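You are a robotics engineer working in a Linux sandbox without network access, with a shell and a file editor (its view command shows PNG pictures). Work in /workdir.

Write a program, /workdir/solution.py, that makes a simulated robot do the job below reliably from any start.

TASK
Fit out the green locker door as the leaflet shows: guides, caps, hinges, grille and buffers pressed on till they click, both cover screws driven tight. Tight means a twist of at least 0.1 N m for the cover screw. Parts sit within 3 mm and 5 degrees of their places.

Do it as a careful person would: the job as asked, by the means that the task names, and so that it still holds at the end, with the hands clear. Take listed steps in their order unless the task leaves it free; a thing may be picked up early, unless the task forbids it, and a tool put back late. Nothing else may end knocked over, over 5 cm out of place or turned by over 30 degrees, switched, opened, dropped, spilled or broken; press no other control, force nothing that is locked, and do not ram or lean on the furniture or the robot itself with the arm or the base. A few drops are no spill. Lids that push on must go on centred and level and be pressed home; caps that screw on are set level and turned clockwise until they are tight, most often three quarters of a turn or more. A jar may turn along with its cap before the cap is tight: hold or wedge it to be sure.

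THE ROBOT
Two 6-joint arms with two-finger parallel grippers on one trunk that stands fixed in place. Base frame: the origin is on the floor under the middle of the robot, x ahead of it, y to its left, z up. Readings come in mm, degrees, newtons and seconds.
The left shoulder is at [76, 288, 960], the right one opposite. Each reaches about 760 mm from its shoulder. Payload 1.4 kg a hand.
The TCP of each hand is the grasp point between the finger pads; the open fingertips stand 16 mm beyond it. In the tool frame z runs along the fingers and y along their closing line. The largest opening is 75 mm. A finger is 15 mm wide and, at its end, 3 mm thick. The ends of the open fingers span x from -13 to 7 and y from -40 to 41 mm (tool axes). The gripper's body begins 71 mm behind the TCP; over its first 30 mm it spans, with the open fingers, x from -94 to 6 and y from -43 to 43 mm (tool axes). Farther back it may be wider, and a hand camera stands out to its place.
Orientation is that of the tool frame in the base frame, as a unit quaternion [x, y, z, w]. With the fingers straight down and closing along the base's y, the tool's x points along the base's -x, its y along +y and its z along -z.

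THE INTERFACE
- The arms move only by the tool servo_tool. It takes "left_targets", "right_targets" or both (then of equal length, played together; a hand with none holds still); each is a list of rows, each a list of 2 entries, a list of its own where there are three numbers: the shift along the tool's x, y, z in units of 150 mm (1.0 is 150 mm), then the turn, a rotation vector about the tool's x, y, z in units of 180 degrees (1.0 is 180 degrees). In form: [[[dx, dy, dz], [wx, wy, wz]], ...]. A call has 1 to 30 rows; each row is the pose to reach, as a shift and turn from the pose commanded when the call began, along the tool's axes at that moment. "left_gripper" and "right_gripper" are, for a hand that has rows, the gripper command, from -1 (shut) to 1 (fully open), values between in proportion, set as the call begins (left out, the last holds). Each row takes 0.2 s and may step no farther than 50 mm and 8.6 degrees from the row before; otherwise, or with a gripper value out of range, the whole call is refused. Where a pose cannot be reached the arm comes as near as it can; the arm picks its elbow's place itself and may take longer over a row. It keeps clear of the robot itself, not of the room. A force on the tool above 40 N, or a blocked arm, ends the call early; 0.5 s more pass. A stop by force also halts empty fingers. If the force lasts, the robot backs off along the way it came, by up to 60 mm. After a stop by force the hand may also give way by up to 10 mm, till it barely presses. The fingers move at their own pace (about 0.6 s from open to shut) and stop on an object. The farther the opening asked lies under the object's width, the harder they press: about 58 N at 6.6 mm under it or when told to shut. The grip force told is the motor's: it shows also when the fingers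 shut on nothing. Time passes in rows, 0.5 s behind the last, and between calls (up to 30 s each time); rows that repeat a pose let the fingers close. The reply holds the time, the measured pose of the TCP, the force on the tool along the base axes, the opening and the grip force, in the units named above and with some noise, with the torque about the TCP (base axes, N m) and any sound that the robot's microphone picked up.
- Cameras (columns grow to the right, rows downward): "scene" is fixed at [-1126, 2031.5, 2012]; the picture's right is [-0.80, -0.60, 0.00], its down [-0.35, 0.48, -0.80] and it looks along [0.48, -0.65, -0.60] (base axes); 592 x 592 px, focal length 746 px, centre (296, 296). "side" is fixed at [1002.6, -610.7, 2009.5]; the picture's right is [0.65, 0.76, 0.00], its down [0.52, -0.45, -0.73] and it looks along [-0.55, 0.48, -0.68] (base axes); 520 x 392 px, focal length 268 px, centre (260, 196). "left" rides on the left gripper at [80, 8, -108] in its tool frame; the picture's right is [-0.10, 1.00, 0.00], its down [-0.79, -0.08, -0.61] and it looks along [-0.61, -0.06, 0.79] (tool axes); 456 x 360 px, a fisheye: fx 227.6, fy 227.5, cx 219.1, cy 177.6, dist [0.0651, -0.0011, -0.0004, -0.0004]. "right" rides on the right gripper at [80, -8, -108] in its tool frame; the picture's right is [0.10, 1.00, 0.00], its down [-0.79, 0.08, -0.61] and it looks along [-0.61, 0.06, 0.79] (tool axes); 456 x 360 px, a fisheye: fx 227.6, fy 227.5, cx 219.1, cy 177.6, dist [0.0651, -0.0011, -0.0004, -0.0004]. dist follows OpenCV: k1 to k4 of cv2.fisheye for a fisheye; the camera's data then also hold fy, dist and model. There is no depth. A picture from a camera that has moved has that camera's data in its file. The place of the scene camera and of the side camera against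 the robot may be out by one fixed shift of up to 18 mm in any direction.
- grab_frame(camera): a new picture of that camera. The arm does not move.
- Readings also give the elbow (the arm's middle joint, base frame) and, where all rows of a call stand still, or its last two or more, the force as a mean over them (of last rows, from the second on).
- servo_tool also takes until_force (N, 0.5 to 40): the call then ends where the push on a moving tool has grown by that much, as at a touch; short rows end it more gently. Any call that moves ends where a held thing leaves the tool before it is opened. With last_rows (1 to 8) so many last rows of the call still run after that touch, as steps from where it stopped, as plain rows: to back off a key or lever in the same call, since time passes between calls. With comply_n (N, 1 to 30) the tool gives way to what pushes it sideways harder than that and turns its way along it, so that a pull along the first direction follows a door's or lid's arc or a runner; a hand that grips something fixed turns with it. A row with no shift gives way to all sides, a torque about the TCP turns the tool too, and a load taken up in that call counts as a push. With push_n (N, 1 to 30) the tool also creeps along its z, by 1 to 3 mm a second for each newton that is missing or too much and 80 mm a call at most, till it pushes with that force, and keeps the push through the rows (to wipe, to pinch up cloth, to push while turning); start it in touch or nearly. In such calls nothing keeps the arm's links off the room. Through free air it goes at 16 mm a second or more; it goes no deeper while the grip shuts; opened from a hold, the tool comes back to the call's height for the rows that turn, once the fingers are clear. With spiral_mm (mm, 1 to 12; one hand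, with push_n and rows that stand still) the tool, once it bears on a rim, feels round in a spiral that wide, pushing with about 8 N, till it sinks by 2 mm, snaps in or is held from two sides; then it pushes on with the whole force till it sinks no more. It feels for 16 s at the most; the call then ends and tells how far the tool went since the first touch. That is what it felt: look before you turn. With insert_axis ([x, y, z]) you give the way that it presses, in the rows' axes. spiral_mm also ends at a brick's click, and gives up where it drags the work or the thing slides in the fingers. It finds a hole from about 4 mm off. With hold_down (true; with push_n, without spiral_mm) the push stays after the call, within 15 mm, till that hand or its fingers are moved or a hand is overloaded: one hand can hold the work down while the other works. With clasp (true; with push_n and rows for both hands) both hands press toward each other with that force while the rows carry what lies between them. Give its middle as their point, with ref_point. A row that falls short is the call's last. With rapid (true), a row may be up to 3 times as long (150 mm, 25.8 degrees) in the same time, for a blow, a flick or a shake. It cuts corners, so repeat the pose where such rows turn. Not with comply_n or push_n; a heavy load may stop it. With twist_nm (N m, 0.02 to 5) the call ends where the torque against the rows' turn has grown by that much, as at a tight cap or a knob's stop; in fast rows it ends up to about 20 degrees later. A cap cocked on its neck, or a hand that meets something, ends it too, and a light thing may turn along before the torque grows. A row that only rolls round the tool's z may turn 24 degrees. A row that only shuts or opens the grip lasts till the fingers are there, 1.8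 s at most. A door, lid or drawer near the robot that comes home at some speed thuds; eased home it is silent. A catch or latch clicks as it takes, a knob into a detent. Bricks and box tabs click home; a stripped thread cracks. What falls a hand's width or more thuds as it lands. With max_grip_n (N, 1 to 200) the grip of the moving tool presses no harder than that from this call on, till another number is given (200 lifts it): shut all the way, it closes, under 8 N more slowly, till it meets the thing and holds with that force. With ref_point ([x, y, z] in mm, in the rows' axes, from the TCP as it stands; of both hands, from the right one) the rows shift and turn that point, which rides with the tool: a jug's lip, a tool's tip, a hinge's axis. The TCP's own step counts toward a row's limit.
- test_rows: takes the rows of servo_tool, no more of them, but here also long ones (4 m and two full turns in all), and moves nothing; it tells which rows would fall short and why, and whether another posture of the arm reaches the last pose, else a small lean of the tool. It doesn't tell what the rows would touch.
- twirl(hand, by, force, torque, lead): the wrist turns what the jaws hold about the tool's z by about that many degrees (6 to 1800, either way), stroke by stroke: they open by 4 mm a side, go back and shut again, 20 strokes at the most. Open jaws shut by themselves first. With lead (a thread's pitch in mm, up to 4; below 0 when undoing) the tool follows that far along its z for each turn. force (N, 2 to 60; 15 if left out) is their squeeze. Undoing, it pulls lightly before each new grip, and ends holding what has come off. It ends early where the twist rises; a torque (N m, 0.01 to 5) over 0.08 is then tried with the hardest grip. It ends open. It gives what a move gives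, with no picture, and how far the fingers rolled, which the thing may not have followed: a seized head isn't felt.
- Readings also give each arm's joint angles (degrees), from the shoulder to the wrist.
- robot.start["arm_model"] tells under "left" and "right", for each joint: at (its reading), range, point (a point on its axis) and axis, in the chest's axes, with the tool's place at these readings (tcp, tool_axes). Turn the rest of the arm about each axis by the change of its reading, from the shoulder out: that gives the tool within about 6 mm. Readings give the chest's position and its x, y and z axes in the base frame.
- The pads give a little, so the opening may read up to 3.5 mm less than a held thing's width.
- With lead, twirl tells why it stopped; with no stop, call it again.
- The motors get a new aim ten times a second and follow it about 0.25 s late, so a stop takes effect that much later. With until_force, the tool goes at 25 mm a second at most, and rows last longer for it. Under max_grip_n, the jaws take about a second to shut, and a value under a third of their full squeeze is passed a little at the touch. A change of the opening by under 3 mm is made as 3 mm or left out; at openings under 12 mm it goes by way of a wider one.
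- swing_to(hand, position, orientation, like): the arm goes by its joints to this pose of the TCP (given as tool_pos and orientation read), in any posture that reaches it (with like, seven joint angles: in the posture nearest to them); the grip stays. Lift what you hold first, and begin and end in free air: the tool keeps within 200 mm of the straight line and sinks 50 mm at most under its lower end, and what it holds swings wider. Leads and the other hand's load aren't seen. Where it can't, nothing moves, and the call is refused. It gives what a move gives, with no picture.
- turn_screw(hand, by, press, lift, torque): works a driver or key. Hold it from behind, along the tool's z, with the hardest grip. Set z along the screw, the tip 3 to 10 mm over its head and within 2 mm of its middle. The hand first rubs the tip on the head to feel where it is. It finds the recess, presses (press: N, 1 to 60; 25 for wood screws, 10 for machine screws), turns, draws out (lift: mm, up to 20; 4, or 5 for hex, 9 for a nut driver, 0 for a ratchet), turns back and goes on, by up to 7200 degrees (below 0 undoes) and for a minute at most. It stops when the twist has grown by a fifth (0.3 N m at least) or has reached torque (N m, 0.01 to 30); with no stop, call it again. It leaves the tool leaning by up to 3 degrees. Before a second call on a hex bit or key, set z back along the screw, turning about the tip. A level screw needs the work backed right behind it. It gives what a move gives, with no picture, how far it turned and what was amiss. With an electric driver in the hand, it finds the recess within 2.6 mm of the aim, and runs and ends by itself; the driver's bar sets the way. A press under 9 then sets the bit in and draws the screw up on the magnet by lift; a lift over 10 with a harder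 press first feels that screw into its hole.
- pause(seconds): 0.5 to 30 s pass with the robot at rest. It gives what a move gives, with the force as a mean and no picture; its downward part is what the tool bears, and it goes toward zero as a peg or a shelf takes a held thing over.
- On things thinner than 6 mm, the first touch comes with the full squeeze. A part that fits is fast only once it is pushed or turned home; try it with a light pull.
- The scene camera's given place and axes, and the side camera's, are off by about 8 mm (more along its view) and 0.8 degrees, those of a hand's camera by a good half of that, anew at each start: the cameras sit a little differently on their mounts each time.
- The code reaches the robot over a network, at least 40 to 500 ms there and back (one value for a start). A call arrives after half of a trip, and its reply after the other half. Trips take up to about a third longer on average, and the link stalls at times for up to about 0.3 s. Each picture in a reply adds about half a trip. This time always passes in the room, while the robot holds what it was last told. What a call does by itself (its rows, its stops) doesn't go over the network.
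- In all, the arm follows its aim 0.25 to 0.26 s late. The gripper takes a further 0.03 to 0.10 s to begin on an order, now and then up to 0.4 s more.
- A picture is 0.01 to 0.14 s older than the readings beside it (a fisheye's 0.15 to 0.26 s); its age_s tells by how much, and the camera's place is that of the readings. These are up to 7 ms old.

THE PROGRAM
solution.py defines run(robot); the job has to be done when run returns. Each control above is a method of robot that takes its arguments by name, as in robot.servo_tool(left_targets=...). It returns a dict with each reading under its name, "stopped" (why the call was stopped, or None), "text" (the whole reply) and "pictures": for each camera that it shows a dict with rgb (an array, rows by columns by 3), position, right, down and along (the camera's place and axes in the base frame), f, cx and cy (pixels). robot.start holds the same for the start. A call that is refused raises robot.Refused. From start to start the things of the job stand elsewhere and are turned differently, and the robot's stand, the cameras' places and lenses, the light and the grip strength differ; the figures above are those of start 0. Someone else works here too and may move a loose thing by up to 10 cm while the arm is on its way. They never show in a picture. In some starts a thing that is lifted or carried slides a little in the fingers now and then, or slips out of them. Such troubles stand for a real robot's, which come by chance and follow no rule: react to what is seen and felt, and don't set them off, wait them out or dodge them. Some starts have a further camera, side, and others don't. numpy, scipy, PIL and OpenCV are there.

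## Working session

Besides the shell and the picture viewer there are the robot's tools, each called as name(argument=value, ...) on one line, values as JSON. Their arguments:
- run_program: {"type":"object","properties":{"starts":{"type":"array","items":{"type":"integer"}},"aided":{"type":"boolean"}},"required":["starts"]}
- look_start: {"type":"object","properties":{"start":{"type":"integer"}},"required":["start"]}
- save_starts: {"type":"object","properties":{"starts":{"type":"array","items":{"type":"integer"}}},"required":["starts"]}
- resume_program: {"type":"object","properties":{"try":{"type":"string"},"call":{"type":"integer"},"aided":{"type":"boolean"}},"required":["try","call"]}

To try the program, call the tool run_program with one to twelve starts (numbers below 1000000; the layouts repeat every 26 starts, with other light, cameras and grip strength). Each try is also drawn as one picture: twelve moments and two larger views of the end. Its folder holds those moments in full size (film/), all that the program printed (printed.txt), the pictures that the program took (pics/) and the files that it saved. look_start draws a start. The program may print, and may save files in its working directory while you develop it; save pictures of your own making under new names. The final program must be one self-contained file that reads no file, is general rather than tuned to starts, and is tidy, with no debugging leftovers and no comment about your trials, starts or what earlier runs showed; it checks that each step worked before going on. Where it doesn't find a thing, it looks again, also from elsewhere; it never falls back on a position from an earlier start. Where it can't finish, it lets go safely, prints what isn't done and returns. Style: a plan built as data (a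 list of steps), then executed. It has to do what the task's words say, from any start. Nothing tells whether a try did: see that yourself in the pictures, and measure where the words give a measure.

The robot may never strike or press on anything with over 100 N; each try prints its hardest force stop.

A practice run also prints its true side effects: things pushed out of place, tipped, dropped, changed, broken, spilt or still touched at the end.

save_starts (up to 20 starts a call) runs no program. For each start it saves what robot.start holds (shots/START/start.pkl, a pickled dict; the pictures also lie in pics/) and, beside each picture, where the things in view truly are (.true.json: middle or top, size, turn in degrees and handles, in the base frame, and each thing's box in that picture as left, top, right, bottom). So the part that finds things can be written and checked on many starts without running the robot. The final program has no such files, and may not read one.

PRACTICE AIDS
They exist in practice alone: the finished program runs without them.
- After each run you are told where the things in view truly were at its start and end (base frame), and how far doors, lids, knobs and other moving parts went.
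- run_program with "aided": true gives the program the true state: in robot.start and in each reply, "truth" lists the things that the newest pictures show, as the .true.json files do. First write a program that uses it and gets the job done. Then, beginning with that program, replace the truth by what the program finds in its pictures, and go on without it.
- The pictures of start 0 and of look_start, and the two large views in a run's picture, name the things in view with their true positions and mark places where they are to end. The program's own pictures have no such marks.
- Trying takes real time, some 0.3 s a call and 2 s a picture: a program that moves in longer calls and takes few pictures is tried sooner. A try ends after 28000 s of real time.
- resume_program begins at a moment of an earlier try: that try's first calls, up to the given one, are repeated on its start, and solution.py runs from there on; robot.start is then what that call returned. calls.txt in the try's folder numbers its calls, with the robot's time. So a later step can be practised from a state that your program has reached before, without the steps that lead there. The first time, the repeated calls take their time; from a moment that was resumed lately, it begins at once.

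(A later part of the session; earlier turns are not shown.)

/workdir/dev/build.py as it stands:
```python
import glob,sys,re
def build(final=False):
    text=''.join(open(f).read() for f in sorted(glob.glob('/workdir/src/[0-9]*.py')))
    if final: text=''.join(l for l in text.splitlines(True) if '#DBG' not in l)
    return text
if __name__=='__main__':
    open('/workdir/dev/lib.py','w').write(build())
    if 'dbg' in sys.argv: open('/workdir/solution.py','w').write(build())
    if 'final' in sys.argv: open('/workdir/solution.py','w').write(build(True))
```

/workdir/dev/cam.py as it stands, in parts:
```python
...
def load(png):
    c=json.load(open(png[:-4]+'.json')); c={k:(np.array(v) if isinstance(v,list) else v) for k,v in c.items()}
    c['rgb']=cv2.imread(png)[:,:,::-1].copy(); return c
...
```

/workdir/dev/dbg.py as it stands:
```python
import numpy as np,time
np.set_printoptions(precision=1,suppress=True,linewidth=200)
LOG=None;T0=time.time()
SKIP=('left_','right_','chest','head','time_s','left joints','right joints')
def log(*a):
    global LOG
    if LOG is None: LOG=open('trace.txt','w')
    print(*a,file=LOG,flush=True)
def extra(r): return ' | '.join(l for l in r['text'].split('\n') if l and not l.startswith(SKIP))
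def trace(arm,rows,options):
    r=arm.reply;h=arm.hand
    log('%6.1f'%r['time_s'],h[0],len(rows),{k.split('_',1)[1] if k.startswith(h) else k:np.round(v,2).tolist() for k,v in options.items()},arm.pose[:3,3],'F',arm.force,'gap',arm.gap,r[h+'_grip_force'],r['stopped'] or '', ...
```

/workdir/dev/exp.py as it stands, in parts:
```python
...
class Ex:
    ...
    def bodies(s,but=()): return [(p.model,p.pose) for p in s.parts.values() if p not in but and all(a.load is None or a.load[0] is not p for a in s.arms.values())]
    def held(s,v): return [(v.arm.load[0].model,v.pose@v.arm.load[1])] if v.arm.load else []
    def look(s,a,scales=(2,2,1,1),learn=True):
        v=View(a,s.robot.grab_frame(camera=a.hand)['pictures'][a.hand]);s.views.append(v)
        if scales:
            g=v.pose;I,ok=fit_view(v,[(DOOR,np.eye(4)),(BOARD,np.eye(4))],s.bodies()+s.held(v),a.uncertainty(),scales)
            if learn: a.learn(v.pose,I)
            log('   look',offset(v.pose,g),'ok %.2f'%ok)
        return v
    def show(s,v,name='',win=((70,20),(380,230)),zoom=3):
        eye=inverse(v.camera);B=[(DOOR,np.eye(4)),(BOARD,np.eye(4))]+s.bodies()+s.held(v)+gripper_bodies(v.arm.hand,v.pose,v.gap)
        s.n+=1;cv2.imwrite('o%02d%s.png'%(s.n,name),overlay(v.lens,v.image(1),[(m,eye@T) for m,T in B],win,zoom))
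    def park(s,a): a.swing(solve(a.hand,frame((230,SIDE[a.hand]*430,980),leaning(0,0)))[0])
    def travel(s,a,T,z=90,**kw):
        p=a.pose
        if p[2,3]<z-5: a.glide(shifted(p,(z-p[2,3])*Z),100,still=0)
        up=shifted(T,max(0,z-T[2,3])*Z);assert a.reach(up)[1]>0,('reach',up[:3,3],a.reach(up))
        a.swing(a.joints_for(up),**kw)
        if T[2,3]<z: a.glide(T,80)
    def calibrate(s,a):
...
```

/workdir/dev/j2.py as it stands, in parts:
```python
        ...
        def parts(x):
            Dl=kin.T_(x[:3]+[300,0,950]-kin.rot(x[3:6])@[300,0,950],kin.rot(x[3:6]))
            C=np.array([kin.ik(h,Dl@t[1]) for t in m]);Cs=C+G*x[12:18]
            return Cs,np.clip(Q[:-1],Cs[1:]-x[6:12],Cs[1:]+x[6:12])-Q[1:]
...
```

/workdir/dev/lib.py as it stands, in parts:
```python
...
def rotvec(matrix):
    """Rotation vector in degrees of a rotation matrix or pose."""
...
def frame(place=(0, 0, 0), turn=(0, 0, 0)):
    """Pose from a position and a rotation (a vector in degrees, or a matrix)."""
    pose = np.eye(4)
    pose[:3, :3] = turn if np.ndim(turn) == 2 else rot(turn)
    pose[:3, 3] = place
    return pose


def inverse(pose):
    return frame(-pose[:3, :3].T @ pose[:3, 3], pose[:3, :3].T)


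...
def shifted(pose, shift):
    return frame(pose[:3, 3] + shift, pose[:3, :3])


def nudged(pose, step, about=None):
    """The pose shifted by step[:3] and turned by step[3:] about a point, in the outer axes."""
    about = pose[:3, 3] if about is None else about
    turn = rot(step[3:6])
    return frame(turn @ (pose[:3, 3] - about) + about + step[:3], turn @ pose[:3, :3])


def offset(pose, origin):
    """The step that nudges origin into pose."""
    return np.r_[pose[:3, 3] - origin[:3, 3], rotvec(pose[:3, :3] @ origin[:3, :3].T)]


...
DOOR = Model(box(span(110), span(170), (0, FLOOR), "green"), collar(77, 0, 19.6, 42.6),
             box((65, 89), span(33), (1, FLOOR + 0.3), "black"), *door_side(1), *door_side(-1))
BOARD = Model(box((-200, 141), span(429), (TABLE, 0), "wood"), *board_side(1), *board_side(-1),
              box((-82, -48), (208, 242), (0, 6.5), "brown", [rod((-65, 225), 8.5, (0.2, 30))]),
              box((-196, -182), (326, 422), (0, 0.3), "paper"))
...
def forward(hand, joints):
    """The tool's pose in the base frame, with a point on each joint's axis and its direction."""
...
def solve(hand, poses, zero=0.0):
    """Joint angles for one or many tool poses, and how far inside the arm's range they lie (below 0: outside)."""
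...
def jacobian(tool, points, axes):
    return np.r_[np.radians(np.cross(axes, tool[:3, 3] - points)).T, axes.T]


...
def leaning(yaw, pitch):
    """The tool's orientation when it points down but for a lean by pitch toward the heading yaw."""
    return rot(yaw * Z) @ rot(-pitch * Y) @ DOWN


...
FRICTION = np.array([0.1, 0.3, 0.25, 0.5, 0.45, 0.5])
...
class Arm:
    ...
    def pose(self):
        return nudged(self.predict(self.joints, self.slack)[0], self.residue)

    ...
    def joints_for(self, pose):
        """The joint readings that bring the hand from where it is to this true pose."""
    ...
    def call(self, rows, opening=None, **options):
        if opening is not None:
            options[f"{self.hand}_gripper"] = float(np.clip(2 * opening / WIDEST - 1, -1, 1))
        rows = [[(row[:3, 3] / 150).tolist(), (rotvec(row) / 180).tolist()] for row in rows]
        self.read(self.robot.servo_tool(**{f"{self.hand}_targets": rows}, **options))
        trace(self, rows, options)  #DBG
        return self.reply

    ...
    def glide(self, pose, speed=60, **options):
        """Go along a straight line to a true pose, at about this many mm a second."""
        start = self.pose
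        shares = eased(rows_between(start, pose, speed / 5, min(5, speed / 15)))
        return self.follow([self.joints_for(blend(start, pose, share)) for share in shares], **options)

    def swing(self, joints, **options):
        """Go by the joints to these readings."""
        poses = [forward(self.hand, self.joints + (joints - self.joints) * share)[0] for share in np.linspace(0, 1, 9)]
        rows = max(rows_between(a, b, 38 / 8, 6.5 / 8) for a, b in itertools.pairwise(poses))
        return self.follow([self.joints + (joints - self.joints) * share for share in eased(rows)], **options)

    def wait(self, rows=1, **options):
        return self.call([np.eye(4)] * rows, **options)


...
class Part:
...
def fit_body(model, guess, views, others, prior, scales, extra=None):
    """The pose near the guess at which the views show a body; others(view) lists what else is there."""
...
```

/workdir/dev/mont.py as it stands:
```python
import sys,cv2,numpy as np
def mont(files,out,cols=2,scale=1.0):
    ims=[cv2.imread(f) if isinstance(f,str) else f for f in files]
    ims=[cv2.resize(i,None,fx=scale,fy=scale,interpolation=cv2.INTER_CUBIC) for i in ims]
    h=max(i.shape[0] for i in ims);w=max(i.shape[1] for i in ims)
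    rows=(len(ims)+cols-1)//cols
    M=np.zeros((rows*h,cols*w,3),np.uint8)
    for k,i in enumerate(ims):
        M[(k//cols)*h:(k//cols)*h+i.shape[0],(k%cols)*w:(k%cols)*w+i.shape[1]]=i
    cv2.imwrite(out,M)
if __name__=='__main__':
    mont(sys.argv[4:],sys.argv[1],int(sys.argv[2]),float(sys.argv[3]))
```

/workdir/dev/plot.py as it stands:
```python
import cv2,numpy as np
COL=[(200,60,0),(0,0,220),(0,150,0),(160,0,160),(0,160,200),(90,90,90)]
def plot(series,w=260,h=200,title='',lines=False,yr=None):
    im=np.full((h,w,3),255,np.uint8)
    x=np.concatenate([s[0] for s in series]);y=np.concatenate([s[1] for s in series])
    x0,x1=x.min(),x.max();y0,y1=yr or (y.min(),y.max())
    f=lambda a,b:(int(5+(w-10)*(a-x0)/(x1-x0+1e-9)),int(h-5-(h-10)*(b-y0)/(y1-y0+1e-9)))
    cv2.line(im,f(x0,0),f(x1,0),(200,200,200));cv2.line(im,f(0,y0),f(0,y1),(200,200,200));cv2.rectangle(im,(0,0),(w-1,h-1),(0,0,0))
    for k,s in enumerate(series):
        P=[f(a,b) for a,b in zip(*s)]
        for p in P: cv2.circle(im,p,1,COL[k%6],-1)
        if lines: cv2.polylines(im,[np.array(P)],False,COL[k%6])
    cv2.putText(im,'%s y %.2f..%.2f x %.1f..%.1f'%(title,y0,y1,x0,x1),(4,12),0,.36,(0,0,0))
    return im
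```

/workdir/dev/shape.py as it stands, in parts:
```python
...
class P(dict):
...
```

View /workdir/v/a.png

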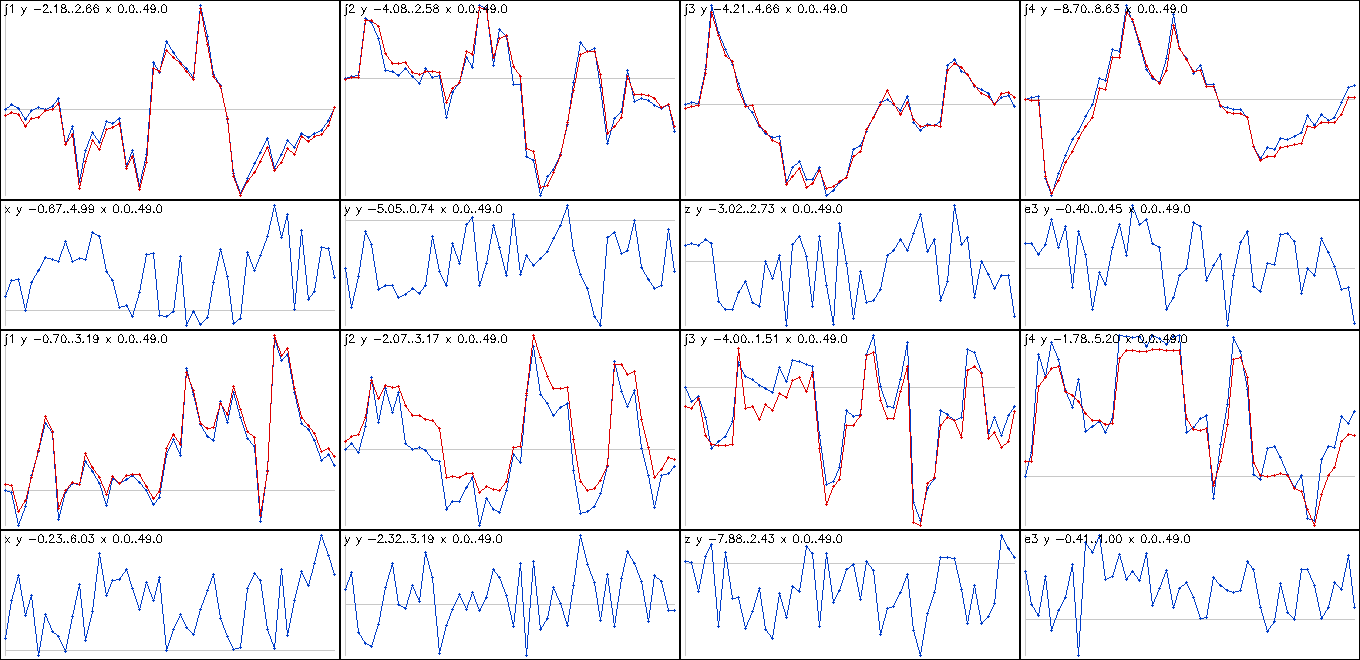

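```bash
cd /workdir/dev && cat > f3.py <<'E'
from lib import *
import pickle,glob
np.set_printoptions(precision=2,suppress=True,linewidth=200)
D=pickle.load(open(sorted(glob.glob('../runs/*/D.pkl'))[-1],'rb'))
d=D[:50];C=np.array([x[0] for x in d]);Q=np.array([x[1] for x in d]);R=np.array([x[4] for x in d]);F=np.array([x[3] for x in d])
print('adjust',(Q-R).std(0),(Q-R).mean(0))
for k in range(14,36): print(k,d[k][2],'dC',C[k]-C[k-1],'dR',R[k]-R[k-1],'e',C[k]-R[k],F[k])
E
python f3.py
```

```text
adjust [0.03 0.03 0.02 0.02 0.01 0.  ] [-0.   -0.01 -0.    0.   -0.    0.  ]
14 3 dC [-0.25  0.06  0.02 -0.12  0.95  1.22] dR [-0.2  0.  -0.1  0.1  0.3  1. ] e [ 0.17 -0.13  0.28  0.53  0.38  1.07] [-1.8  1.2  1.6]
15 3 dC [ 0.54 -1.49 -2.15  4.21  0.54 -1.42] dR [ 0.5 -1.1 -2.   4.   0.5 -0.3] e [ 0.21 -0.52  0.13  0.74  0.42 -0.05] [-0.6 -1.1 -2.7]
16 3 dC [-0.05  0.89  0.73 -1.52 -0.26  1.45] dR [ 0.1  0.5  0.4 -0.6 -0.1  0.4] e [ 0.06 -0.12  0.46 -0.19  0.26  0.99] [-5.9  1.3  0.1]
17 3 dC [ 0.14  0.34  0.25 -2.1   1.01  1.39] dR [ 0.1  0.2  0.4 -2.   0.6  1.3] e [ 0.1   0.01  0.31 -0.29  0.67  1.09] [-6.2  2.   0.1]
18 5 dC [-1.22  0.91 -0.84 -2.23 -0.38  1.71] dR [-1.2  1.1 -0.9 -2.2  0.   1.5] e [ 0.08 -0.18  0.37 -0.32  0.28  1.3 ] [-6.9  2.7 -0.3]
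19 1 dC [ 0.41 -0.36 -0.   -0.82 -0.66 -0.11] dR [ 0.3 -0.1  0.2 -1.  -0.2  0.3] e [ 0.19 -0.44  0.17 -0.14 -0.18  0.89] [ 3.6 -0.3 -1.6]
20 5 dC [-0.9   2.19  0.59 -0.36  2.23 -1.28] dR [-0.8  1.7  0.6 -0.7  1.3 -0.5] e [0.09 0.05 0.16 0.2  0.75 0.11] [-5.7  2.9  0.9]
21 3 dC [ 0.8  -0.13 -1.3   2.2  -1.3  -2.8 ] dR [ 0.7 -0.1 -0.8  1.3 -0.5 -2.7] e [ 0.18  0.01 -0.34  1.1  -0.05  0.01] [-1.2  0.  -1.6]
22 5 dC [ 2.35 -2.    0.19  3.98 -2.68  1.17] dR [ 2.4 -1.7  0.1  4.1 -2.5  0. ] e [ 0.13 -0.28 -0.24  0.98 -0.23  1.17] [-1.2 -0.4 -2.9]
23 3 dC [-0.26  1.28  0.4  -3.13  1.8   2.44] dR [-0.1  0.7  0.2 -2.1  0.8  2.5] e [-0.03  0.3  -0.05 -0.05  0.77  1.12] [-3.8  2.   1.7]
24 3 dC [ 0.78 -0.25  0.22 -0.92  0.69  0.15] dR [ 0.5  0.   0.2 -1.   0.8  0.3] e [ 0.25  0.05 -0.02  0.03  0.66  0.97] [ 1.2 -0.4  0.2]
25 3 dC [-0.28 -1.7   1.32 -1.37 -0.99  0.86] dR [-0.2 -1.   1.  -1.1 -0.3  0.6] e [ 0.18 -0.65  0.3  -0.24 -0.03  1.23] [ 4.3 -1.9 -1.4]
26 5 dC [-0.25  0.01  0.2   0.72  1.16 -0.6 ] dR [-0.1 -0.3  0.2  0.   0.4  0. ] e [ 0.03 -0.34  0.3   0.48  0.73  0.62] [ 5.9 -0.1 -0.3]
27 3 dC [-0.17 -2.51  0.62 -1.72  4.05  2.61] dR [-0.2 -2.6  1.  -1.4  4.   2.1] e [ 0.06 -0.25 -0.08  0.16  0.78  1.13] [ 1.5 -0.3 -1.7]
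28 5 dC [-0.21 -0.17  0.67  0.03  0.19 -1.35] dR [-0.2 -0.1  0.6  0.   0.4 -0.1] e [ 0.05 -0.32 -0.01  0.19  0.57 -0.12] [ 5.8 -1.1 -0.4]
29 5 dC [ 1.84 -1.19  0.69 -1.98 -0.3  -3.88] dR [ 1.8 -1.2  0.6 -1.7 -0.1 -3.8] e [ 0.09 -0.32  0.08 -0.09  0.37 -0.2 ] [ 5.5 -1.9  0.7]
30 5 dC [-0.79  0.63  0.15 -0.15 -0.34  0.05] dR [-0.9  0.   0.6 -0.7  0.  -0.1] e [ 0.2   0.32 -0.37  0.46  0.04 -0.06] [3.2 0.  0.8]
31 5 dC [-0.98  0.27 -0.24 -0.13 -0.02  0.02] dR [-0.8  0.5 -0.6 -0.1  0.   0. ] e [ 0.02  0.09 -0.01  0.43  0.01 -0.04] [0.3 0.8 0.7]
32 3 dC [-0.28  0.51 -0.29 -0.01 -0.98  0.79] dR [-0.3  0.6 -0.5  0.  -0.9  0. ] e [ 0.04  0.    0.19  0.42 -0.07  0.75] [-6.4  2.1 -0.2]
33 3 dC [-0.89  1.04  0.67 -0.76 -5.56  1.45] dR [-0.8  1.1  0.6 -0.3 -5.6  1.1] e [-0.04 -0.06  0.27 -0.04 -0.03  1.1 ] [2.6 1.2 1.2]
34 3 dC [-1.38  1.49 -1.23 -2.64  1.48 -0.52] dR [-1.5  1.2 -0.8 -2.7  0.9 -0.1] e [ 0.08  0.23 -0.16  0.02  0.55  0.68] [-4.1  2.2  1.1]
35 5 dC [-0.49  1.41 -0.34 -1.11  1.78 -0.41] dR [-0.4  1.2 -0.3 -1.2  1.5  0. ] e [-0.01  0.44 -0.2   0.1   0.83  0.26] [-1.3  1.1  2.9]
```

```bash
cd /workdir && cat > solution.py <<'E'
import sys; sys.path.insert(0,'/workdir/dev')
from exp import *
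import lib
def run(robot):
    e=Ex(robot);L,R=e.arms.values();a=L;a.base=np.eye(4)
    for name,fr,gain,still in(('none',0,1,1),('half',.5,1,1),('lead',1,1,1),('none4',0,1,4),('half4',.5,1,4)):
      lib.FRICTION[:]=np.array([0.04,0.25,0.08,0.45,0.38,0.5])*fr;out=[];rng=np.random.default_rng(1)
      for pos,yaw,pitch in(((420,200,850),-20,10),((540,100,850),-20,30)):
        for k in range(5):
            T=nudged(frame(pos,leaning(yaw,pitch)),rng.normal(size=6)*[10,10,5,3,3,5]);o=[]
            a.swing(a.joints_for(shifted(T,40*Z)),still=0)
            for it in range(4):
                a.glide(T,40,still=still);o.append(offset(a.pose,T))
            T=shifted(T,-10*Z);a.glide(T,20,still=still);o.append(offset(a.pose,T));out.append(o)
      out=np.array(out);print(name,np.sqrt((out[:,:,:2]**2).sum(2).mean(0)).round(2).tolist(),np.sqrt((out[:,:,2]**2).mean(0)).round(2).tolist(),np.sqrt((out[:,:,3:]**2).sum(2).mean(0)).round(2).tolist())
E
```

```text
(no output)
```

run_program(starts=[3], aided=true)

```text
start 3: the program ran to its end; ended at 477 s after 300 calls; force stops 0; side effects: none; picture: runs/013_start3/film.png
truly, at the start (base frame, mm): lock case middle [353.0, 212.0, 757.0], turned -96.0 degrees; latch follower middle [444.0, 250.0, 766.0], turned -145.0 degrees; profile barrel middle [387.0, 304.0, 765.0], turned -77.0 degrees; dead bolt middle [575.0, 212.0, 764.0], turned 146.0 degrees; flat latch rod middle [540.0, 325.0, 766.0], turned 0.0 degrees; flat latch rod middle [540.0, 375.0, 766.0], turned 0.0 degrees; green lock cover middle [351.0, -385.0, 762.0], turned 89.0 degrees; door stiffener middle [373.0, -20.0, 760.0], turned -90.0 degrees; rod guide middle [522.0, 419.0, 754.0], turned 121.0 degrees; push cap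 middle [673.0, -122.0, 761.0], turned 91.0 degrees; door buffer middle [656.0, -243.0, 759.0], turned 110.0 degrees; clip-on hinge middle [628.0, -350.0, 765.0], turned 108.0 degrees; cover screw middle [433.0, -214.0, 756.0], turned -90.0 degrees; rod guide middle [394.0, 364.0, 760.0], turned -147.0 degrees; push cap middle [730.0, -307.0, 748.0], turned -91.0 degrees; door buffer middle [587.0, -212.0, 759.0], turned 96.0 degrees
truly, at the end (base frame, mm): lock case middle [353.0, 212.0, 757.0], turned -96.0 degrees; latch follower middle [444.0, 250.0, 766.0], turned -145.0 degrees; profile barrel middle [387.0, 304.0, 765.0], turned -77.0 degrees; dead bolt middle [575.0, 212.0, 764.0], turned 146.0 degrees; flat latch rod middle [540.0, 325.0, 766.0], turned 0.0 degrees; flat latch rod middle [540.0, 375.0, 766.0], turned 0.0 degrees; green lock cover middle [351.0, -385.0, 762.0], turned 89.0 degrees; door stiffener middle [373.0, -20.0, 760.0], turned -90.0 degrees; rod guide middle [522.0, 419.0, 754.0], turned 121.0 degrees; push cap middle [673.0, -122.0, 761.0], turned 91.0 degrees; door buffer middle [656.0, -243.0, 759.0], turned 110.0 degrees; clip-on hinge middle [628.0, -350.0, 765.0], turned 108.0 degrees; cover screw middle [433.0, -214.0, 756.0], turned -90.0 degrees; rod guide middle [394.0, 364.0, 760.0], turned -147.0 degrees; push cap middle [730.0, -307.0, 748.0], turned -91.0 degrees; door buffer middle [587.0, -212.0, 759.0], turned 96.0 degrees
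none [3.64, 1.23, 0.95, 0.99, 1.56] [3.88, 1.11, 1.21, 1.78, 2.93] [0.63, 0.41, 0.27, 0.21, 0.44]
half [2.66, 1.37, 1.51, 1.14, 1.29] [1.87, 1.54, 1.05, 1.04, 1.62] [0.58, 0.43, 0.36, 0.28, 0.33]
lead [1.69, 0.9, 1.27, 1.46, 1.34] [1.1, 0.82, 0.75, 0.99, 0.82] [0.42, 0.25, 0.32, 0.28, 0.35]
none4 [3.96, 0.88, 1.4, 1.11, 1.59] [3.68, 0.98, 1.51, 0.98, 2.48] [0.64, 0.45, 0.35, 0.31, 0.45]
half4 [2.92, 0.86, 1.06, 1.44, 1.56] [2.06, 0.99, 0.83, 1.1, 1.71] [0.54, 0.37, 0.31, 0.32, 0.43]
```

```bash
cd /workdir && cat > solution.py <<'E'
import sys; sys.path.insert(0,'/workdir/dev')
from exp import *
def run(robot):
    e=Ex(robot);L,R=e.arms.values();a=L;a.base=np.eye(4);D=[]
    T=frame((480,160,850),leaning(-20,20));a.swing(a.joints_for(T));c=np.zeros(3)
    steps=[np.zeros(3)]*5+[s*ax*.5 for ax in (X,Y,Z) for s in [1]*12+[-1]*22+[1]*10]+[np.zeros(3)]*4
    for d in steps:
        a.call([frame(T[:3,:3].T@d)]);c=c+d;D.append((c,a.read_pose,a.joints.copy(),a.force,a.reply['left_ft_torque']))
    pickle.dump(D,open('D.pkl','wb'))
E
```

```text
(no output)
```

run_program(starts=[3], aided=true)

```text
start 3: the program ran to its end; ended at 112 s after 142 calls; force stops 0; side effects: none; picture: runs/014_start3/film.png
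truly, at the start (base frame, mm): lock case middle [353.0, 212.0, 757.0], turned -96.0 degrees; latch follower middle [444.0, 250.0, 766.0], turned -145.0 degrees; profile barrel middle [387.0, 304.0, 765.0], turned -77.0 degrees; dead bolt middle [575.0, 212.0, 764.0], turned 146.0 degrees; flat latch rod middle [540.0, 325.0, 766.0], turned 0.0 degrees; flat latch rod middle [540.0, 375.0, 766.0], turned 0.0 degrees; green lock cover middle [351.0, -385.0, 762.0], turned 89.0 degrees; door stiffener middle [373.0, -20.0, 760.0], turned -90.0 degrees; rod guide middle [522.0, 419.0, 754.0], turned 121.0 degrees; push cap middle [673.0, -122.0, 761.0], turned 91.0 degrees; door buffer middle [656.0, -243.0, 759.0], turned 110.0 degrees; clip-on hinge middle [628.0, -350.0, 765.0], turned 108.0 degrees; cover screw middle [433.0, -214.0, 756.0], turned -90.0 degrees; rod guide middle [394.0, 364.0, 760.0], turned -147.0 degrees; push cap middle [730.0, -307.0, 748.0], turned -91.0 degrees; door buffer middle [587.0, -212.0, 759.0], turned 96.0 degrees
truly, at the end (base frame, mm): lock case middle [353.0, 212.0, 757.0], turned -96.0 degrees; latch follower middle [444.0, 250.0, 766.0], turned -145.0 degrees; profile barrel middle [387.0, 304.0, 765.0], turned -77.0 degrees; dead bolt middle [575.0, 212.0, 764.0], turned 146.0 degrees; flat latch rod middle [540.0, 325.0, 766.0], turned 0.0 degrees; flat latch rod middle [540.0, 375.0, 766.0], turned 0.0 degrees; green lock cover middle [351.0, -385.0, 762.0], turned 89.0 degrees; door stiffener middle [373.0, -20.0, 760.0], turned -90.0 degrees; rod guide middle [522.0, 419.0, 754.0], turned 121.0 degrees; push cap middle [673.0, -122.0, 761.0], turned 91.0 degrees; door buffer middle [656.0, -243.0, 759.0], turned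 110.0 degrees; clip-on hinge middle [628.0, -350.0, 765.0], turned 108.0 degrees; cover screw middle [433.0, -214.0, 756.0], turned -90.0 degrees; rod guide middle [394.0, 364.0, 760.0], turned -147.0 degrees; push cap middle [730.0, -307.0, 748.0], turned -91.0 degrees; door buffer middle [587.0, -212.0, 759.0], turned 96.0 degrees
```

```bash
cd /workdir/dev && cat > f2.py <<'E'
from lib import *
from plot import plot
import pickle,glob
D=pickle.load(open(sorted(glob.glob('../runs/*/D.pkl'))[-1],'rb'))
C=np.array([x[0] for x in D]);P=np.array([x[1][:3,3] for x in D]);Q=np.array([x[2] for x in D]);t=np.arange(len(D))
QC=np.array([solve('left',shifted(D[0][1],c))[0] for c in C])
tau=np.array([np.degrees(jacobian(*forward('left',x[2]))[:3]).T@x[3]/1000+jacobian(*forward('left',x[2]))[3:].T@x[4] for x in D])
rows=[np.hstack([plot([(t,C[:,j]),(t,P[:,j]-P[0,j])],450,170,'xyz'[j],True) for j in range(3)])]
for J in((0,1,2),(3,4,5)):
  rows.append(np.hstack([plot([(t,QC[:,j]-QC[0,j]),(t,Q[:,j]-Q[0,j])],450,170,'j%d'%(j+1),True) for j in J]))
  rows.append(np.hstack([plot([(t,tau[:,j])],450,110,'tau%d'%(j+1),True) for j in J]))
cv2.imwrite('../v/a.png',np.vstack(rows))
E
python f2.py
```

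```text
(no output)
```

View /workdir/v/a.png

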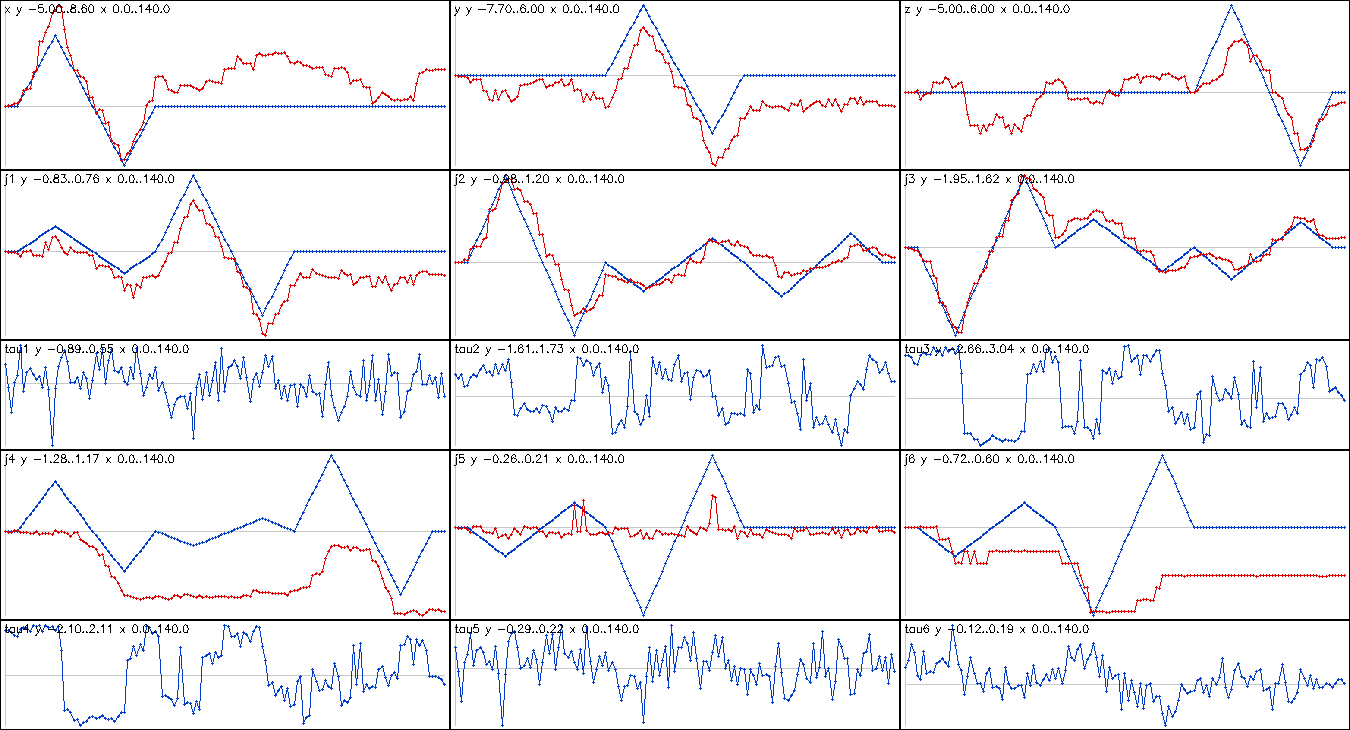

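```bash
cd /workdir
sed -i 's/^FRICTION = .*/FRICTION = np.array([0.04, 0.25, 0.08, 0.45, 0.38, 0.5])/' src/50_arm.py && cd dev && python build.py && python - <<'E'
from lib import *
import pickle
np.set_printoptions(precision=1,suppress=True,linewidth=200)
S=pickle.load(open('scene6.pkl','rb'));print(type(S),[type(s) for s in S])
CAM,OBJ=S
for k,v in OBJ.items():
    T=v if isinstance(v,np.ndarray) else v[1]
    print(k,v[0] if not isinstance(v,np.ndarray) else '',T[:3,3]-[485,-20,752],rotvec(T))
E
grep -n "def " shape.py
```

```text
<class 'tuple'> [<class 'dict'>, <class 'dict'>, <class 'dict'>]
5:def stud(c,r,top,ch,base=1): return peg(c,[(r,base),(r,top-ch*1.6),(r-ch,top)],'pin',sides=12)
6:def collar(xs,ys,w,h,t): return box(xs,ys,(1,h),'green',[box((xs[0]+w,xs[1]-w),(ys[0]+w,ys[1]-w),(t,h+5))])
8:def dot(c,r,z): return rod(c,r,(z-.3,z+1),'black',sides=12)
9:def door(p):
26:def board(p):
38:def case(p):
43:def barrel(p):
46:def follower(p):
49:def bolt(p):
52:def guide(p):
55:def latch(p):
58:def cover(p):
61:def screw(p):
64:def stiff(p):
67:def hinge(p):
70:def grille(p):
73:def cap(paint):
77:def driver(p):
80:def finger(p,s,wide):
93:def palm(p,s):
99:def store(k):
102:def M(k,*a): return D[k][0](D[k][1],*a)
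103:def handbodies(h,gap,fp=None,pp=None):
106:def mount(h):
110:def level(img,k): return img if k==1 else cv2.resize(img,None,fx=1/k,fy=1/k,interpolation=cv2.INTER_AREA)
111:def overlay(lens,rgb,bodies,window=None,zoom=4,members=None,flip=True,gamma=.8):
121:def window(lens,model,T,m=8):Traceback (most recent call last):
  File "<stdin>", line 5, in <module>
ValueError: too many values to unpack (expected 2)
```

```bash
cd /workdir/dev && python - <<'E'
from lib import *
import pickle
np.set_printoptions(precision=1,suppress=True,linewidth=200)
S=pickle.load(open('scene6.pkl','rb'));OBJ=S[1]
for k,v in OBJ.items():
    T=v if isinstance(v,np.ndarray) else v[1]
    print(k,v[0] if not isinstance(v,np.ndarray) else '',T[:3,3]-[485,-20,752],rotvec(T))
E
sed -n 110,125p shape.py
```

```text
door  [0. 0. 0.] [0. 0. 0.]
board  [0. 0. 0.] [0. 0. 0.]
case  [-140.  245.    0.] [0. 0. 0.]
follower  [-65.1 225.    0. ] [0. 0. 0.]
barrel  [  5.4 219.9  -0. ] [0. 0. 0.]
rod1  [-80.3 345.   12. ] [  0.   0. -90.]
rod2  [-80.4 395.   12. ] [  0.   0. -90.]
cover  [ -95. -335.    0.] [ 0.  0. 90.]
stiffener  [-162.    0.    0.] [0. 0. 0.]
hinge1  [ -43.5 -214.9    0. ] [ 0.   0.  75.5]
hinge2  [  48.5 -340.5    0. ] [  0.    0.  152.3]
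cap1  [  62.1 -280.8    0. ] [0. 0. 0.]
driver  [ -18.  -402.2   15.3] [0. 0. 0.]
guide1  [-22.9 296.1   8. ] [ 31.3 109.7 108.9]
guide2  [103.3 435.7   1. ] [-119.2   16.1  119. ]
bolt  [154.6 278.5  -2.8] [70.7 63.9 62. ]
buffer1  [ 105.6 -220.1    6.5] [79.9 48.9 50.1]
buffer2  [ 144.1 -164.1    7.5] [  61.3  -96.3 -107.1]
screw1  [-177.3 -260.5    0.9] [67.5 39.9 48. ]
screw2  [   5.4 -273.8    1.3] [66.7 47.1 70.5]
cap2  [218.5 -54.1  -3.9] [-85.  -36.6  36.7]
grille  [ 131.  -333.    -0.1] [-0.3 -0.1 63.8]
def level(img,k): return img if k==1 else cv2.resize(img,None,fx=1/k,fy=1/k,interpolation=cv2.INTER_AREA)
def overlay(lens,rgb,bodies,window=None,zoom=4,members=None,flip=True,gamma=.8):
    d=Drawing(lens,bodies,window,1,zoom)
    a,b=d.borders(range(len(bodies)) if members is None else members)
    e=np.zeros(d.label.shape,bool);e[:,:-1]|=a>0;e[:-1]|=b>0
    r=RIM*zoom;e=e[r:-r,r:-r]
    (u,v),(w,h)=d.low,d.tiles*TILE
    im=cv2.resize((255*(rgb[v:v+h,u:u+w]/255.)**gamma).astype(np.uint8),None,fx=zoom,fy=zoom,interpolation=cv2.INTER_CUBIC)
    im[e]=(.4*im[e]+.6*np.array([255,0,255])).astype(np.uint8)
    im=im[:,:,::-1]
    return (im[::-1,::-1] if flip else im).copy()
def window(lens,model,T,m=8):
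    p=lens.project(carry(T,model.outline));return p.min(0)-m,p.max(0)+m
```

```bash
cd /workdir && cat >> dev/exp.py <<'E'
    def load6(s):
        O=pickle.load(open('/workdir/dev/scene6.pkl','rb'))[1]
        K=dict(case='lock case',rod='latch rod',cover='lock cover',cap='push cap',driver='screwdriver',guide='rod guide',bolt='dead bolt',screw='cover screw')
        for k,T in O.items():
            n=k.rstrip('12')
            if n not in('door','board','guide2'): s.parts[k]=Part(K.get(n,n),shifted(T,-s.kit))
    def scene(s,but=()): return [(DOOR,np.eye(4)),(BOARD,np.eye(4))]+s.bodies(but)
    def refit(s,p,views,prior=(3,3,1,2,2,4),scales=(2,2,1,1)):
        g=p.pose;p.pose,I=fit_body(p.model,g,views,lambda v:s.scene([p])+s.held(v),np.array(prior,float),scales);log('   fit',p.kind,p.pose[:3,3],offset(p.pose,g))
    def inhand(s,a,v,prior=(2,2,2,3,3,3)):
        p,H=a.load;g=v.pose@H;T,I=fit_body(p.model,g,[v],lambda v:s.scene([p]),np.array(prior,float),(2,2,1,1));a.load=(p,inverse(v.pose)@T);log('   inhand',offset(T,g),np.sqrt(np.diag(np.linalg.inv(I+np.diag(np.array(prior,float)**-2)))))
    def aim(s,a,T,tol=.7,n=4,speed=30):
        for k in range(n):
            a.glide(T,speed);o=offset(a.pose,T)
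            if np.hypot(*o[:2])<tol and abs(o[2])<1.5: break
        log('   aim',k,o)
    def pick(s,a,p,G,width,force=None,show=False):
        s.travel(a,shifted(p.pose@G,30*Z),opening=min(75,width+16));v=s.look(a);s.refit(p,[v],(2,2,.3,.3,.3,3))
        s.aim(a,p.pose@G,1.0,2)
        a.wait(6,opening=0,**({'max_grip_n':force} if force else {}));H=inverse(a.pose)@p.pose
        a.load=(p,H);a.glide(shifted(a.pose,45*Z),40);v=s.look(a);s.inhand(a,v)
        if show: s.show(v,'held',((130,60),(330,240)))
    def hover(s,a,target,h):
        T=lambda:shifted(target,h*Z)@inverse(a.load[1])
        s.travel(a,shifted(T(),12*Z));v=s.look(a);s.inhand(a,v,(1,1,1,1.5,1.5,1.5));s.aim(a,T());log('   part',offset(a.pose@a.load[1],target))
    def push(s,a,target,n,rows=8,**kw):
        a.wait(rows,push_n=n,insert_axis=(a.pose[:3,:3].T@-Z).tolist(),**kw);log('   part',offset(a.pose@a.load[1],target))
    def release(s,a,target,show=True,by=7):
        p,H=a.load;p.pose=a.pose@H;a.wait(3,opening=min(75,a.gap+by));a.load=None;a.glide(shifted(a.pose,30*Z),40)
        v=s.look(a);p.pose=target;s.refit(p,[v],(2,2,2,2,2,4))
        if show: s.show(v,'done',((130,60),(330,240)))
def grip(x,y,z,yaw,pitch):
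    "fingertips' lowest point at z"
    R=leaning(yaw,pitch);low=(np.array([[6.3,0,16],[-5.5,0,16]])@R.T)[:,2].min()
    return frame(np.array([x,y,z-low])-(R@[0,0,9])*[1,1,0],R)
E
cat > solution.py <<'E'
import sys; sys.path.insert(0,'/workdir/dev')
from exp import *
def run(robot):
    e=Ex(robot);e.load6();P=e.parts;L,R=e.arms.values();e.park(R);e.calibrate(L);a=L
    for name,G,w,target,h in(('case',grip(0,0,2,-90,20),50,frame((-55,0,2)),16),('barrel',grip(0,0,14,-90,20),16,frame((-55,22,2)),13),('follower',grip(0,0,15.5,0,20),8,frame((-55,0,2)),13)):
        log('#',name);e.pick(a,P[name],G,w,show=True);e.hover(a,target,h)
        try: e.push(a,target,6)
        except robot.Refused as r: log('REFUSED',r)
        if (a.pose@a.load[1])[2,3]>target[2,3]+3: e.push(a,target,8,spiral_mm=4)
        e.release(a,target)
E
```

```text
(no output)
```

run_program(starts=[9], aided=true)

```text
start 9: the program ran to its end; ended at 111 s after 62 calls; force stops 0; side effects: none; picture: runs/015_start9/film.png
truly, at the start (base frame, mm): lock case middle [345.0, 225.0, 757.0], turned -90.0 degrees; latch follower middle [420.0, 205.0, 766.0], turned -90.0 degrees; profile barrel middle [490.0, 205.0, 765.0], turned -90.0 degrees; dead bolt middle [652.0, 257.0, 747.0], turned -4.0 degrees; flat latch rod middle [490.0, 325.0, 766.0], turned 0.0 degrees; flat latch rod middle [490.0, 375.0, 766.0], turned 0.0 degrees; green lock cover middle [390.0, -355.0, 768.0], turned 0.0 degrees; door stiffener middle [323.0, -20.0, 760.0], turned -90.0 degrees; rod guide middle [578.0, 420.0, 754.0], turned 113.0 degrees; door buffer middle [600.0, -245.0, 759.0], turned 110.0 degrees; clip-on hinge middle [443.0, -230.0, 765.0], turned -15.0 degrees; cover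 screw middle [315.0, -285.0, 756.0], turned 149.0 degrees; rod guide middle [469.0, 287.0, 760.0], turned -122.0 degrees; push cap middle [547.0, -301.0, 761.0], turned -173.0 degrees; door buffer middle [621.0, -177.0, 759.0], turned 29.0 degrees; clip-on hinge middle [529.0, -358.0, 765.0], turned 62.0 degrees
truly, at the end (base frame, mm): lock case middle [430.0, -20.0, 760.0], turned -90.0 degrees; latch follower middle [430.0, -19.0, 769.0], turned -91.0 degrees; profile barrel middle [431.0, 8.0, 768.0], turned -91.0 degrees; dead bolt middle [652.0, 257.0, 747.0], turned -4.0 degrees; flat latch rod middle [490.0, 325.0, 766.0], turned 0.0 degrees; flat latch rod middle [490.0, 375.0, 766.0], turned 0.0 degrees; green lock cover middle [390.0, -355.0, 768.0], turned 0.0 degrees; door stiffener middle [323.0, -20.0, 760.0], turned -90.0 degrees; rod guide middle [578.0, 420.0, 754.0], turned 113.0 degrees; door buffer middle [601.0, -244.0, 759.0], turned 64.0 degrees; clip-on hinge middle [443.0, -230.0, 765.0], turned -15.0 degrees; cover screw middle [315.0, -284.0, 756.0], turned 101.0 degrees; rod guide middle [469.0, 287.0, 760.0], turned -122.0 degrees; push cap middle [547.0, -301.0, 761.0], turned -173.0 degrees; door buffer middle [622.0, -176.0, 759.0], turned 50.0 degrees; clip-on hinge middle [529.0, -358.0, 765.0], turned 62.0 degrees
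```

```bash
cd /workdir && cat > dev/last.sh <<'E'
ls -d /workdir/runs/* | tail -${1:-1} | head -1
E
R=$(sh dev/last.sh); sed -n '/^#/,$p' $R/trace.txt | cut -c1-330; cd dev; python mont.py ../v/a.png 3 0.75 $R/o*.png
```

```text
# case
  24.7 l 7 {'gripper': 0.76} [-140.9  247.9   90. ] F [ 0.5  0.4 -1.6] gap 65.8 0.0  
  26.7 l 6 {} [-139.2  248.4   48.4] F [-3.1 -0.3  2.6] gap 65.8 0.0  
   look [-0.1  0.6  2.1 -0.1  0.1 -0.2] ok 0.63
   fit lock case [-140.3  244.3   -0.7] [-0.3 -0.7 -0.7 -0.6 -0.1 -0.1]
  29.7 l 9 {} [-139.9  248.1   18.7] F [-2.2  0.2  3.1] gap 65.8 0.0  
   aim 0 [ 0.5  0.6  0.3  0.1 -0.1 -0. ]
  31.8 l 6 {'gripper': -1.0} [-140.3  247.8   18.3] F [-0.8  0.2  4.1] gap 49.7 50.6  
  34.3 l 9 {} [-142.4  248.1   63.1] F [ 1.5  0.  -7. ] gap 49.7 51.1  
   look [-0.5 -0.   0.1 -0.1  0.1 -0.1] ok 0.64
   inhand [-0.4  0.1 -0.2  0.2  0.2  0.1] [0.1 0.2 0.1 0.1 0.2 0.1]
  36.5 l 3 {} [-142.8  248.    89.8] F [ 1.1 -0.8 -5.7] gap 49.7 50.3  
  39.4 l 11 {} [-55.2   3.5  90.4] F [-9.6  6.7 -1.8] gap 49.7 51.2  
  41.3 l 6 {} [-54.    2.3  50. ] F [-2.   0.5 -0.4] gap 49.7 50.6  
   look [-0.5 -0.9 -1.1 -0.   0.1 -0.1] ok 0.62
   inhand [ 0.1 -0.  -0.  -0.1  0.1  0.2] [0.1 0.1 0.1 0.1 0.2 0.1]
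  43.4 l 4 {} [-54.9   3.5  36.9] F [-0.6 -0.1  1.1] gap 49.7 50.6  
   aim 0 [-0.2  0.1 -0.3 -0.1 -0.  -0.1]
   part [-0.2  0.1 15.7 -0.1 -0.  -0.1]
  45.7 l 8 {'push_n': 6, 'insert_axis': [0.34, -0.0, 0.94]} [-54.3   3.   20.7] F [ 1.2 -1.3  6.8] gap 49.7 51.0  
   part [ 0.4 -0.4 -0.6 -0.2 -0.  -0.1]
  48.1 l 3 {'gripper': 0.51} [-54.2   2.6  20.9] F [-0.6  0.4  0. ] gap 56.8 0.1  
  50.2 l 7 {} [-53.7   3.   46.7] F [ 5.2 -4.6 -2.9] gap 56.8 0.0  
   look [ 0.2  0.1 -0.1 -0.   0.1 -0.1] ok 0.61
   fit lock case [-55.   -0.8   1.3] [-0.  -0.8 -0.7 -0.7  0.4 -0.4]
# barrel
  52.5 l 5 {} [-53.9   2.8  89.8] F [-0.5 -0.3 -4. ] gap 56.8 0.0  
  55.2 l 10 {'gripper': -0.15} [  3.8 224.   90. ] F [ 8.7 -2.4 -1.6] gap 31.7 0.0  
  56.8 l 4 {} [  7.  222.3  62.3] F [-0.8 -0.8  2.6] gap 31.7 0.0  
   look [ 0.5  0.1  0.4 -0.  -0.2  0. ] ok 0.51
   fit barrel [  4.8 219.7   0. ] [-0.5 -0.2  0.1  0.   0.  -0.6]
  59.8 l 9 {} [  5.5 222.   30.9] F [-8.4  1.4  1.4] gap 31.7 0.0  
   aim 0 [ 0.6 -0.7 -0.3 -0.2 -0.2  0. ]
  61.9 l 6 {'gripper': -1.0} [  6.2 222.1  30.6] F [-7.6  1.1  2.2] gap 14.3 51.0  
  64.4 l 9 {} [  3.5 222.8  74.6] F [ 0.5 -0.3 -3.7] gap 14.3 51.1  
   look [ 0.3 -0.3 -0.1  0.1 -0.   0. ] ok 0.59
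   inhand [ 1.4 -0.1 -0.2  0.3 -0.9  2.3] [0.1 0.7 0.6 0.9 0.5 0.5]
  65.9 l 1 {} [  6.1 222.1  89.2] F [ 1.9 -0.5 -4. ] gap 14.3 50.9  
  68.4 l 9 {} [-55.7  23.8  92.4] F [-8.7  5.9 -0.4] gap 14.3 51.4  
  70.3 l 6 {} [-54.5  23.7  58.1] F [-2.   0.6  3.5] gap 14.3 51.3  
   look [-0.   0.1  0.  -0.   0.1 -0. ] ok 0.70
   inhand [ 0.1 -0.   0.1 -0.4 -0.3 -0.1] [0.1 0.5 0.4 0.9 0.5 0.5]
  72.7 l 6 {} [-55.1  25.   45.3] F [-3.4  2.9  2.6] gap 14.3 50.7  
  73.8 l 2 {} [-54.1  24.1  45.5] F [-7.7  5.8 -0.1] gap 14.3 50.6  
   aim 1 [ 0.4 -0.4 -0.2  0.2 -0.2  0.1]
   part [ 0.5 -0.3 12.8  0.2 -0.2  0.1]
  76.2 l 8 {'push_n': 6, 'insert_axis': [0.34, 0.01, 0.94]} [-54.   24.1  32.6] F [ 2.1 -0.2 12. ] gap 14.3 51.2  
   part [ 0.5 -0.3 -0.1  0.3 -0.   0.4]
  78.5 l 3 {'gripper': -0.43} [-53.7  23.8  33.2] F [-1.2  1.1  0.2] gap 21.4 0.0  
  80.7 l 7 {} [-56.1  25.4  55.8] F [-0.3 -0.5 -4.5] gap 21.4 0.0  
   look [ 0.3  0.4 -0.3  0.   0.1  0. ] ok 0.69
   fit barrel [-53.6  22.6   3.6] [ 1.4  0.6  1.6  0.  -1.6 -1.1]
# follower
  82.5 l 3 {} [-55.   24.9  89.4] F [ 0.  -1.2 -4. ] gap 21.4 0.0  
  86.8 l 18 {'gripper': -0.36} [-66.7 224.4  91.8] F [ 5.8 -2.1 -0.8] gap 24.4 0.0  
  88.4 l 4 {} [-67.9 225.6  62.4] F [-0.7 -0.6  2.3] gap 24.4 0.0  
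   look [ 0.1 -0.4 -0.2 -0.3 -0.1 -0. ] ok 0.61
   fit follower [-65.8 225.4  -0.1] [-0.7  0.3 -0.1 -0.  -0.   0.5]
  91.2 l 8 {} [-69.2 225.3  33.1] F [0.4 0.5 2.7] gap 24.4 0.0  
   aim 0 [-0.3 -0.   0.4 -0.2  0.1  0.3]
  93.3 l 6 {'gripper': -1.0} [-69.2 225.   32.6] F [ 0.9 -0.1  3.6] gap 6.9 50.6  
  95.9 l 9 {} [-70.1 225.1  76.8] F [ 0.5 -0.2 -3.6] gap 6.9 51.1  
   look [-0.1  0.2 -0.1 -0.  -0.  -0.1] ok 0.61
   inhand [-0.4 -1.1  0.6 -1.6  0.1 -0.1] [0.9 0.1 0.6 0.9 0.9 0.6]
  97.3 l 1 {} [-68.9 224.8  90.8] F [ 0.3  1.1 -4.3] gap 6.9 51.3  
 100.0 l 10 {} [-61.    0.1  90.4] F [-7.7  7.6 -0.3] gap 6.9 51.2  
 101.5 l 4 {} [-57.8  -1.8  58.5] F [ 1.4 -1.1  1.8] gap 6.9 50.9  
   look [ 0.7  0.3 -0.6  0.  -0.1  0.1] ok 0.65
   inhand [ 0.2  0.1 -0.3  0.1  0.2  0.1] [0.6 0.1 0.5 0.8 0.8 0.5]
 103.7 l 4 {} [-58.1   0.4  47. ] F [-2.5  2.   0.8] gap 6.9 51.4  
   aim 0 [ 0.2  0.6 -0.3  0.1  0.1  0.1]
   part [ 0.2  0.7 12.7  0.1  0.1  0.1]
 106.0 l 8 {'push_n': 6, 'insert_axis': [0.35, -0.03, 0.94]} [-58.    0.9  34.1] F [ 2.2 -2.6 11.6] gap 6.9 50.8  
   part [ 0.3  1.2 -0.2  0.3  0.1 -0.2]
 108.2 l 3 {'gripper': -0.63} [-57.8   0.7  34.6] F [0.3 0.2 1.4] gap 14.0 0.0  
 110.3 l 7 {} [-59.1   2.   56.9] F [ 1.3 -2.  -3.7] gap 14.0 0.0  
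   look [-0.8 -0.4 -0.5  0.1  0.1 -0.2] ok 0.64
   fit follower [-54.8   0.5   2.7] [ 0.2  0.5  0.7 -0.3 -0.2 -1.3]
```

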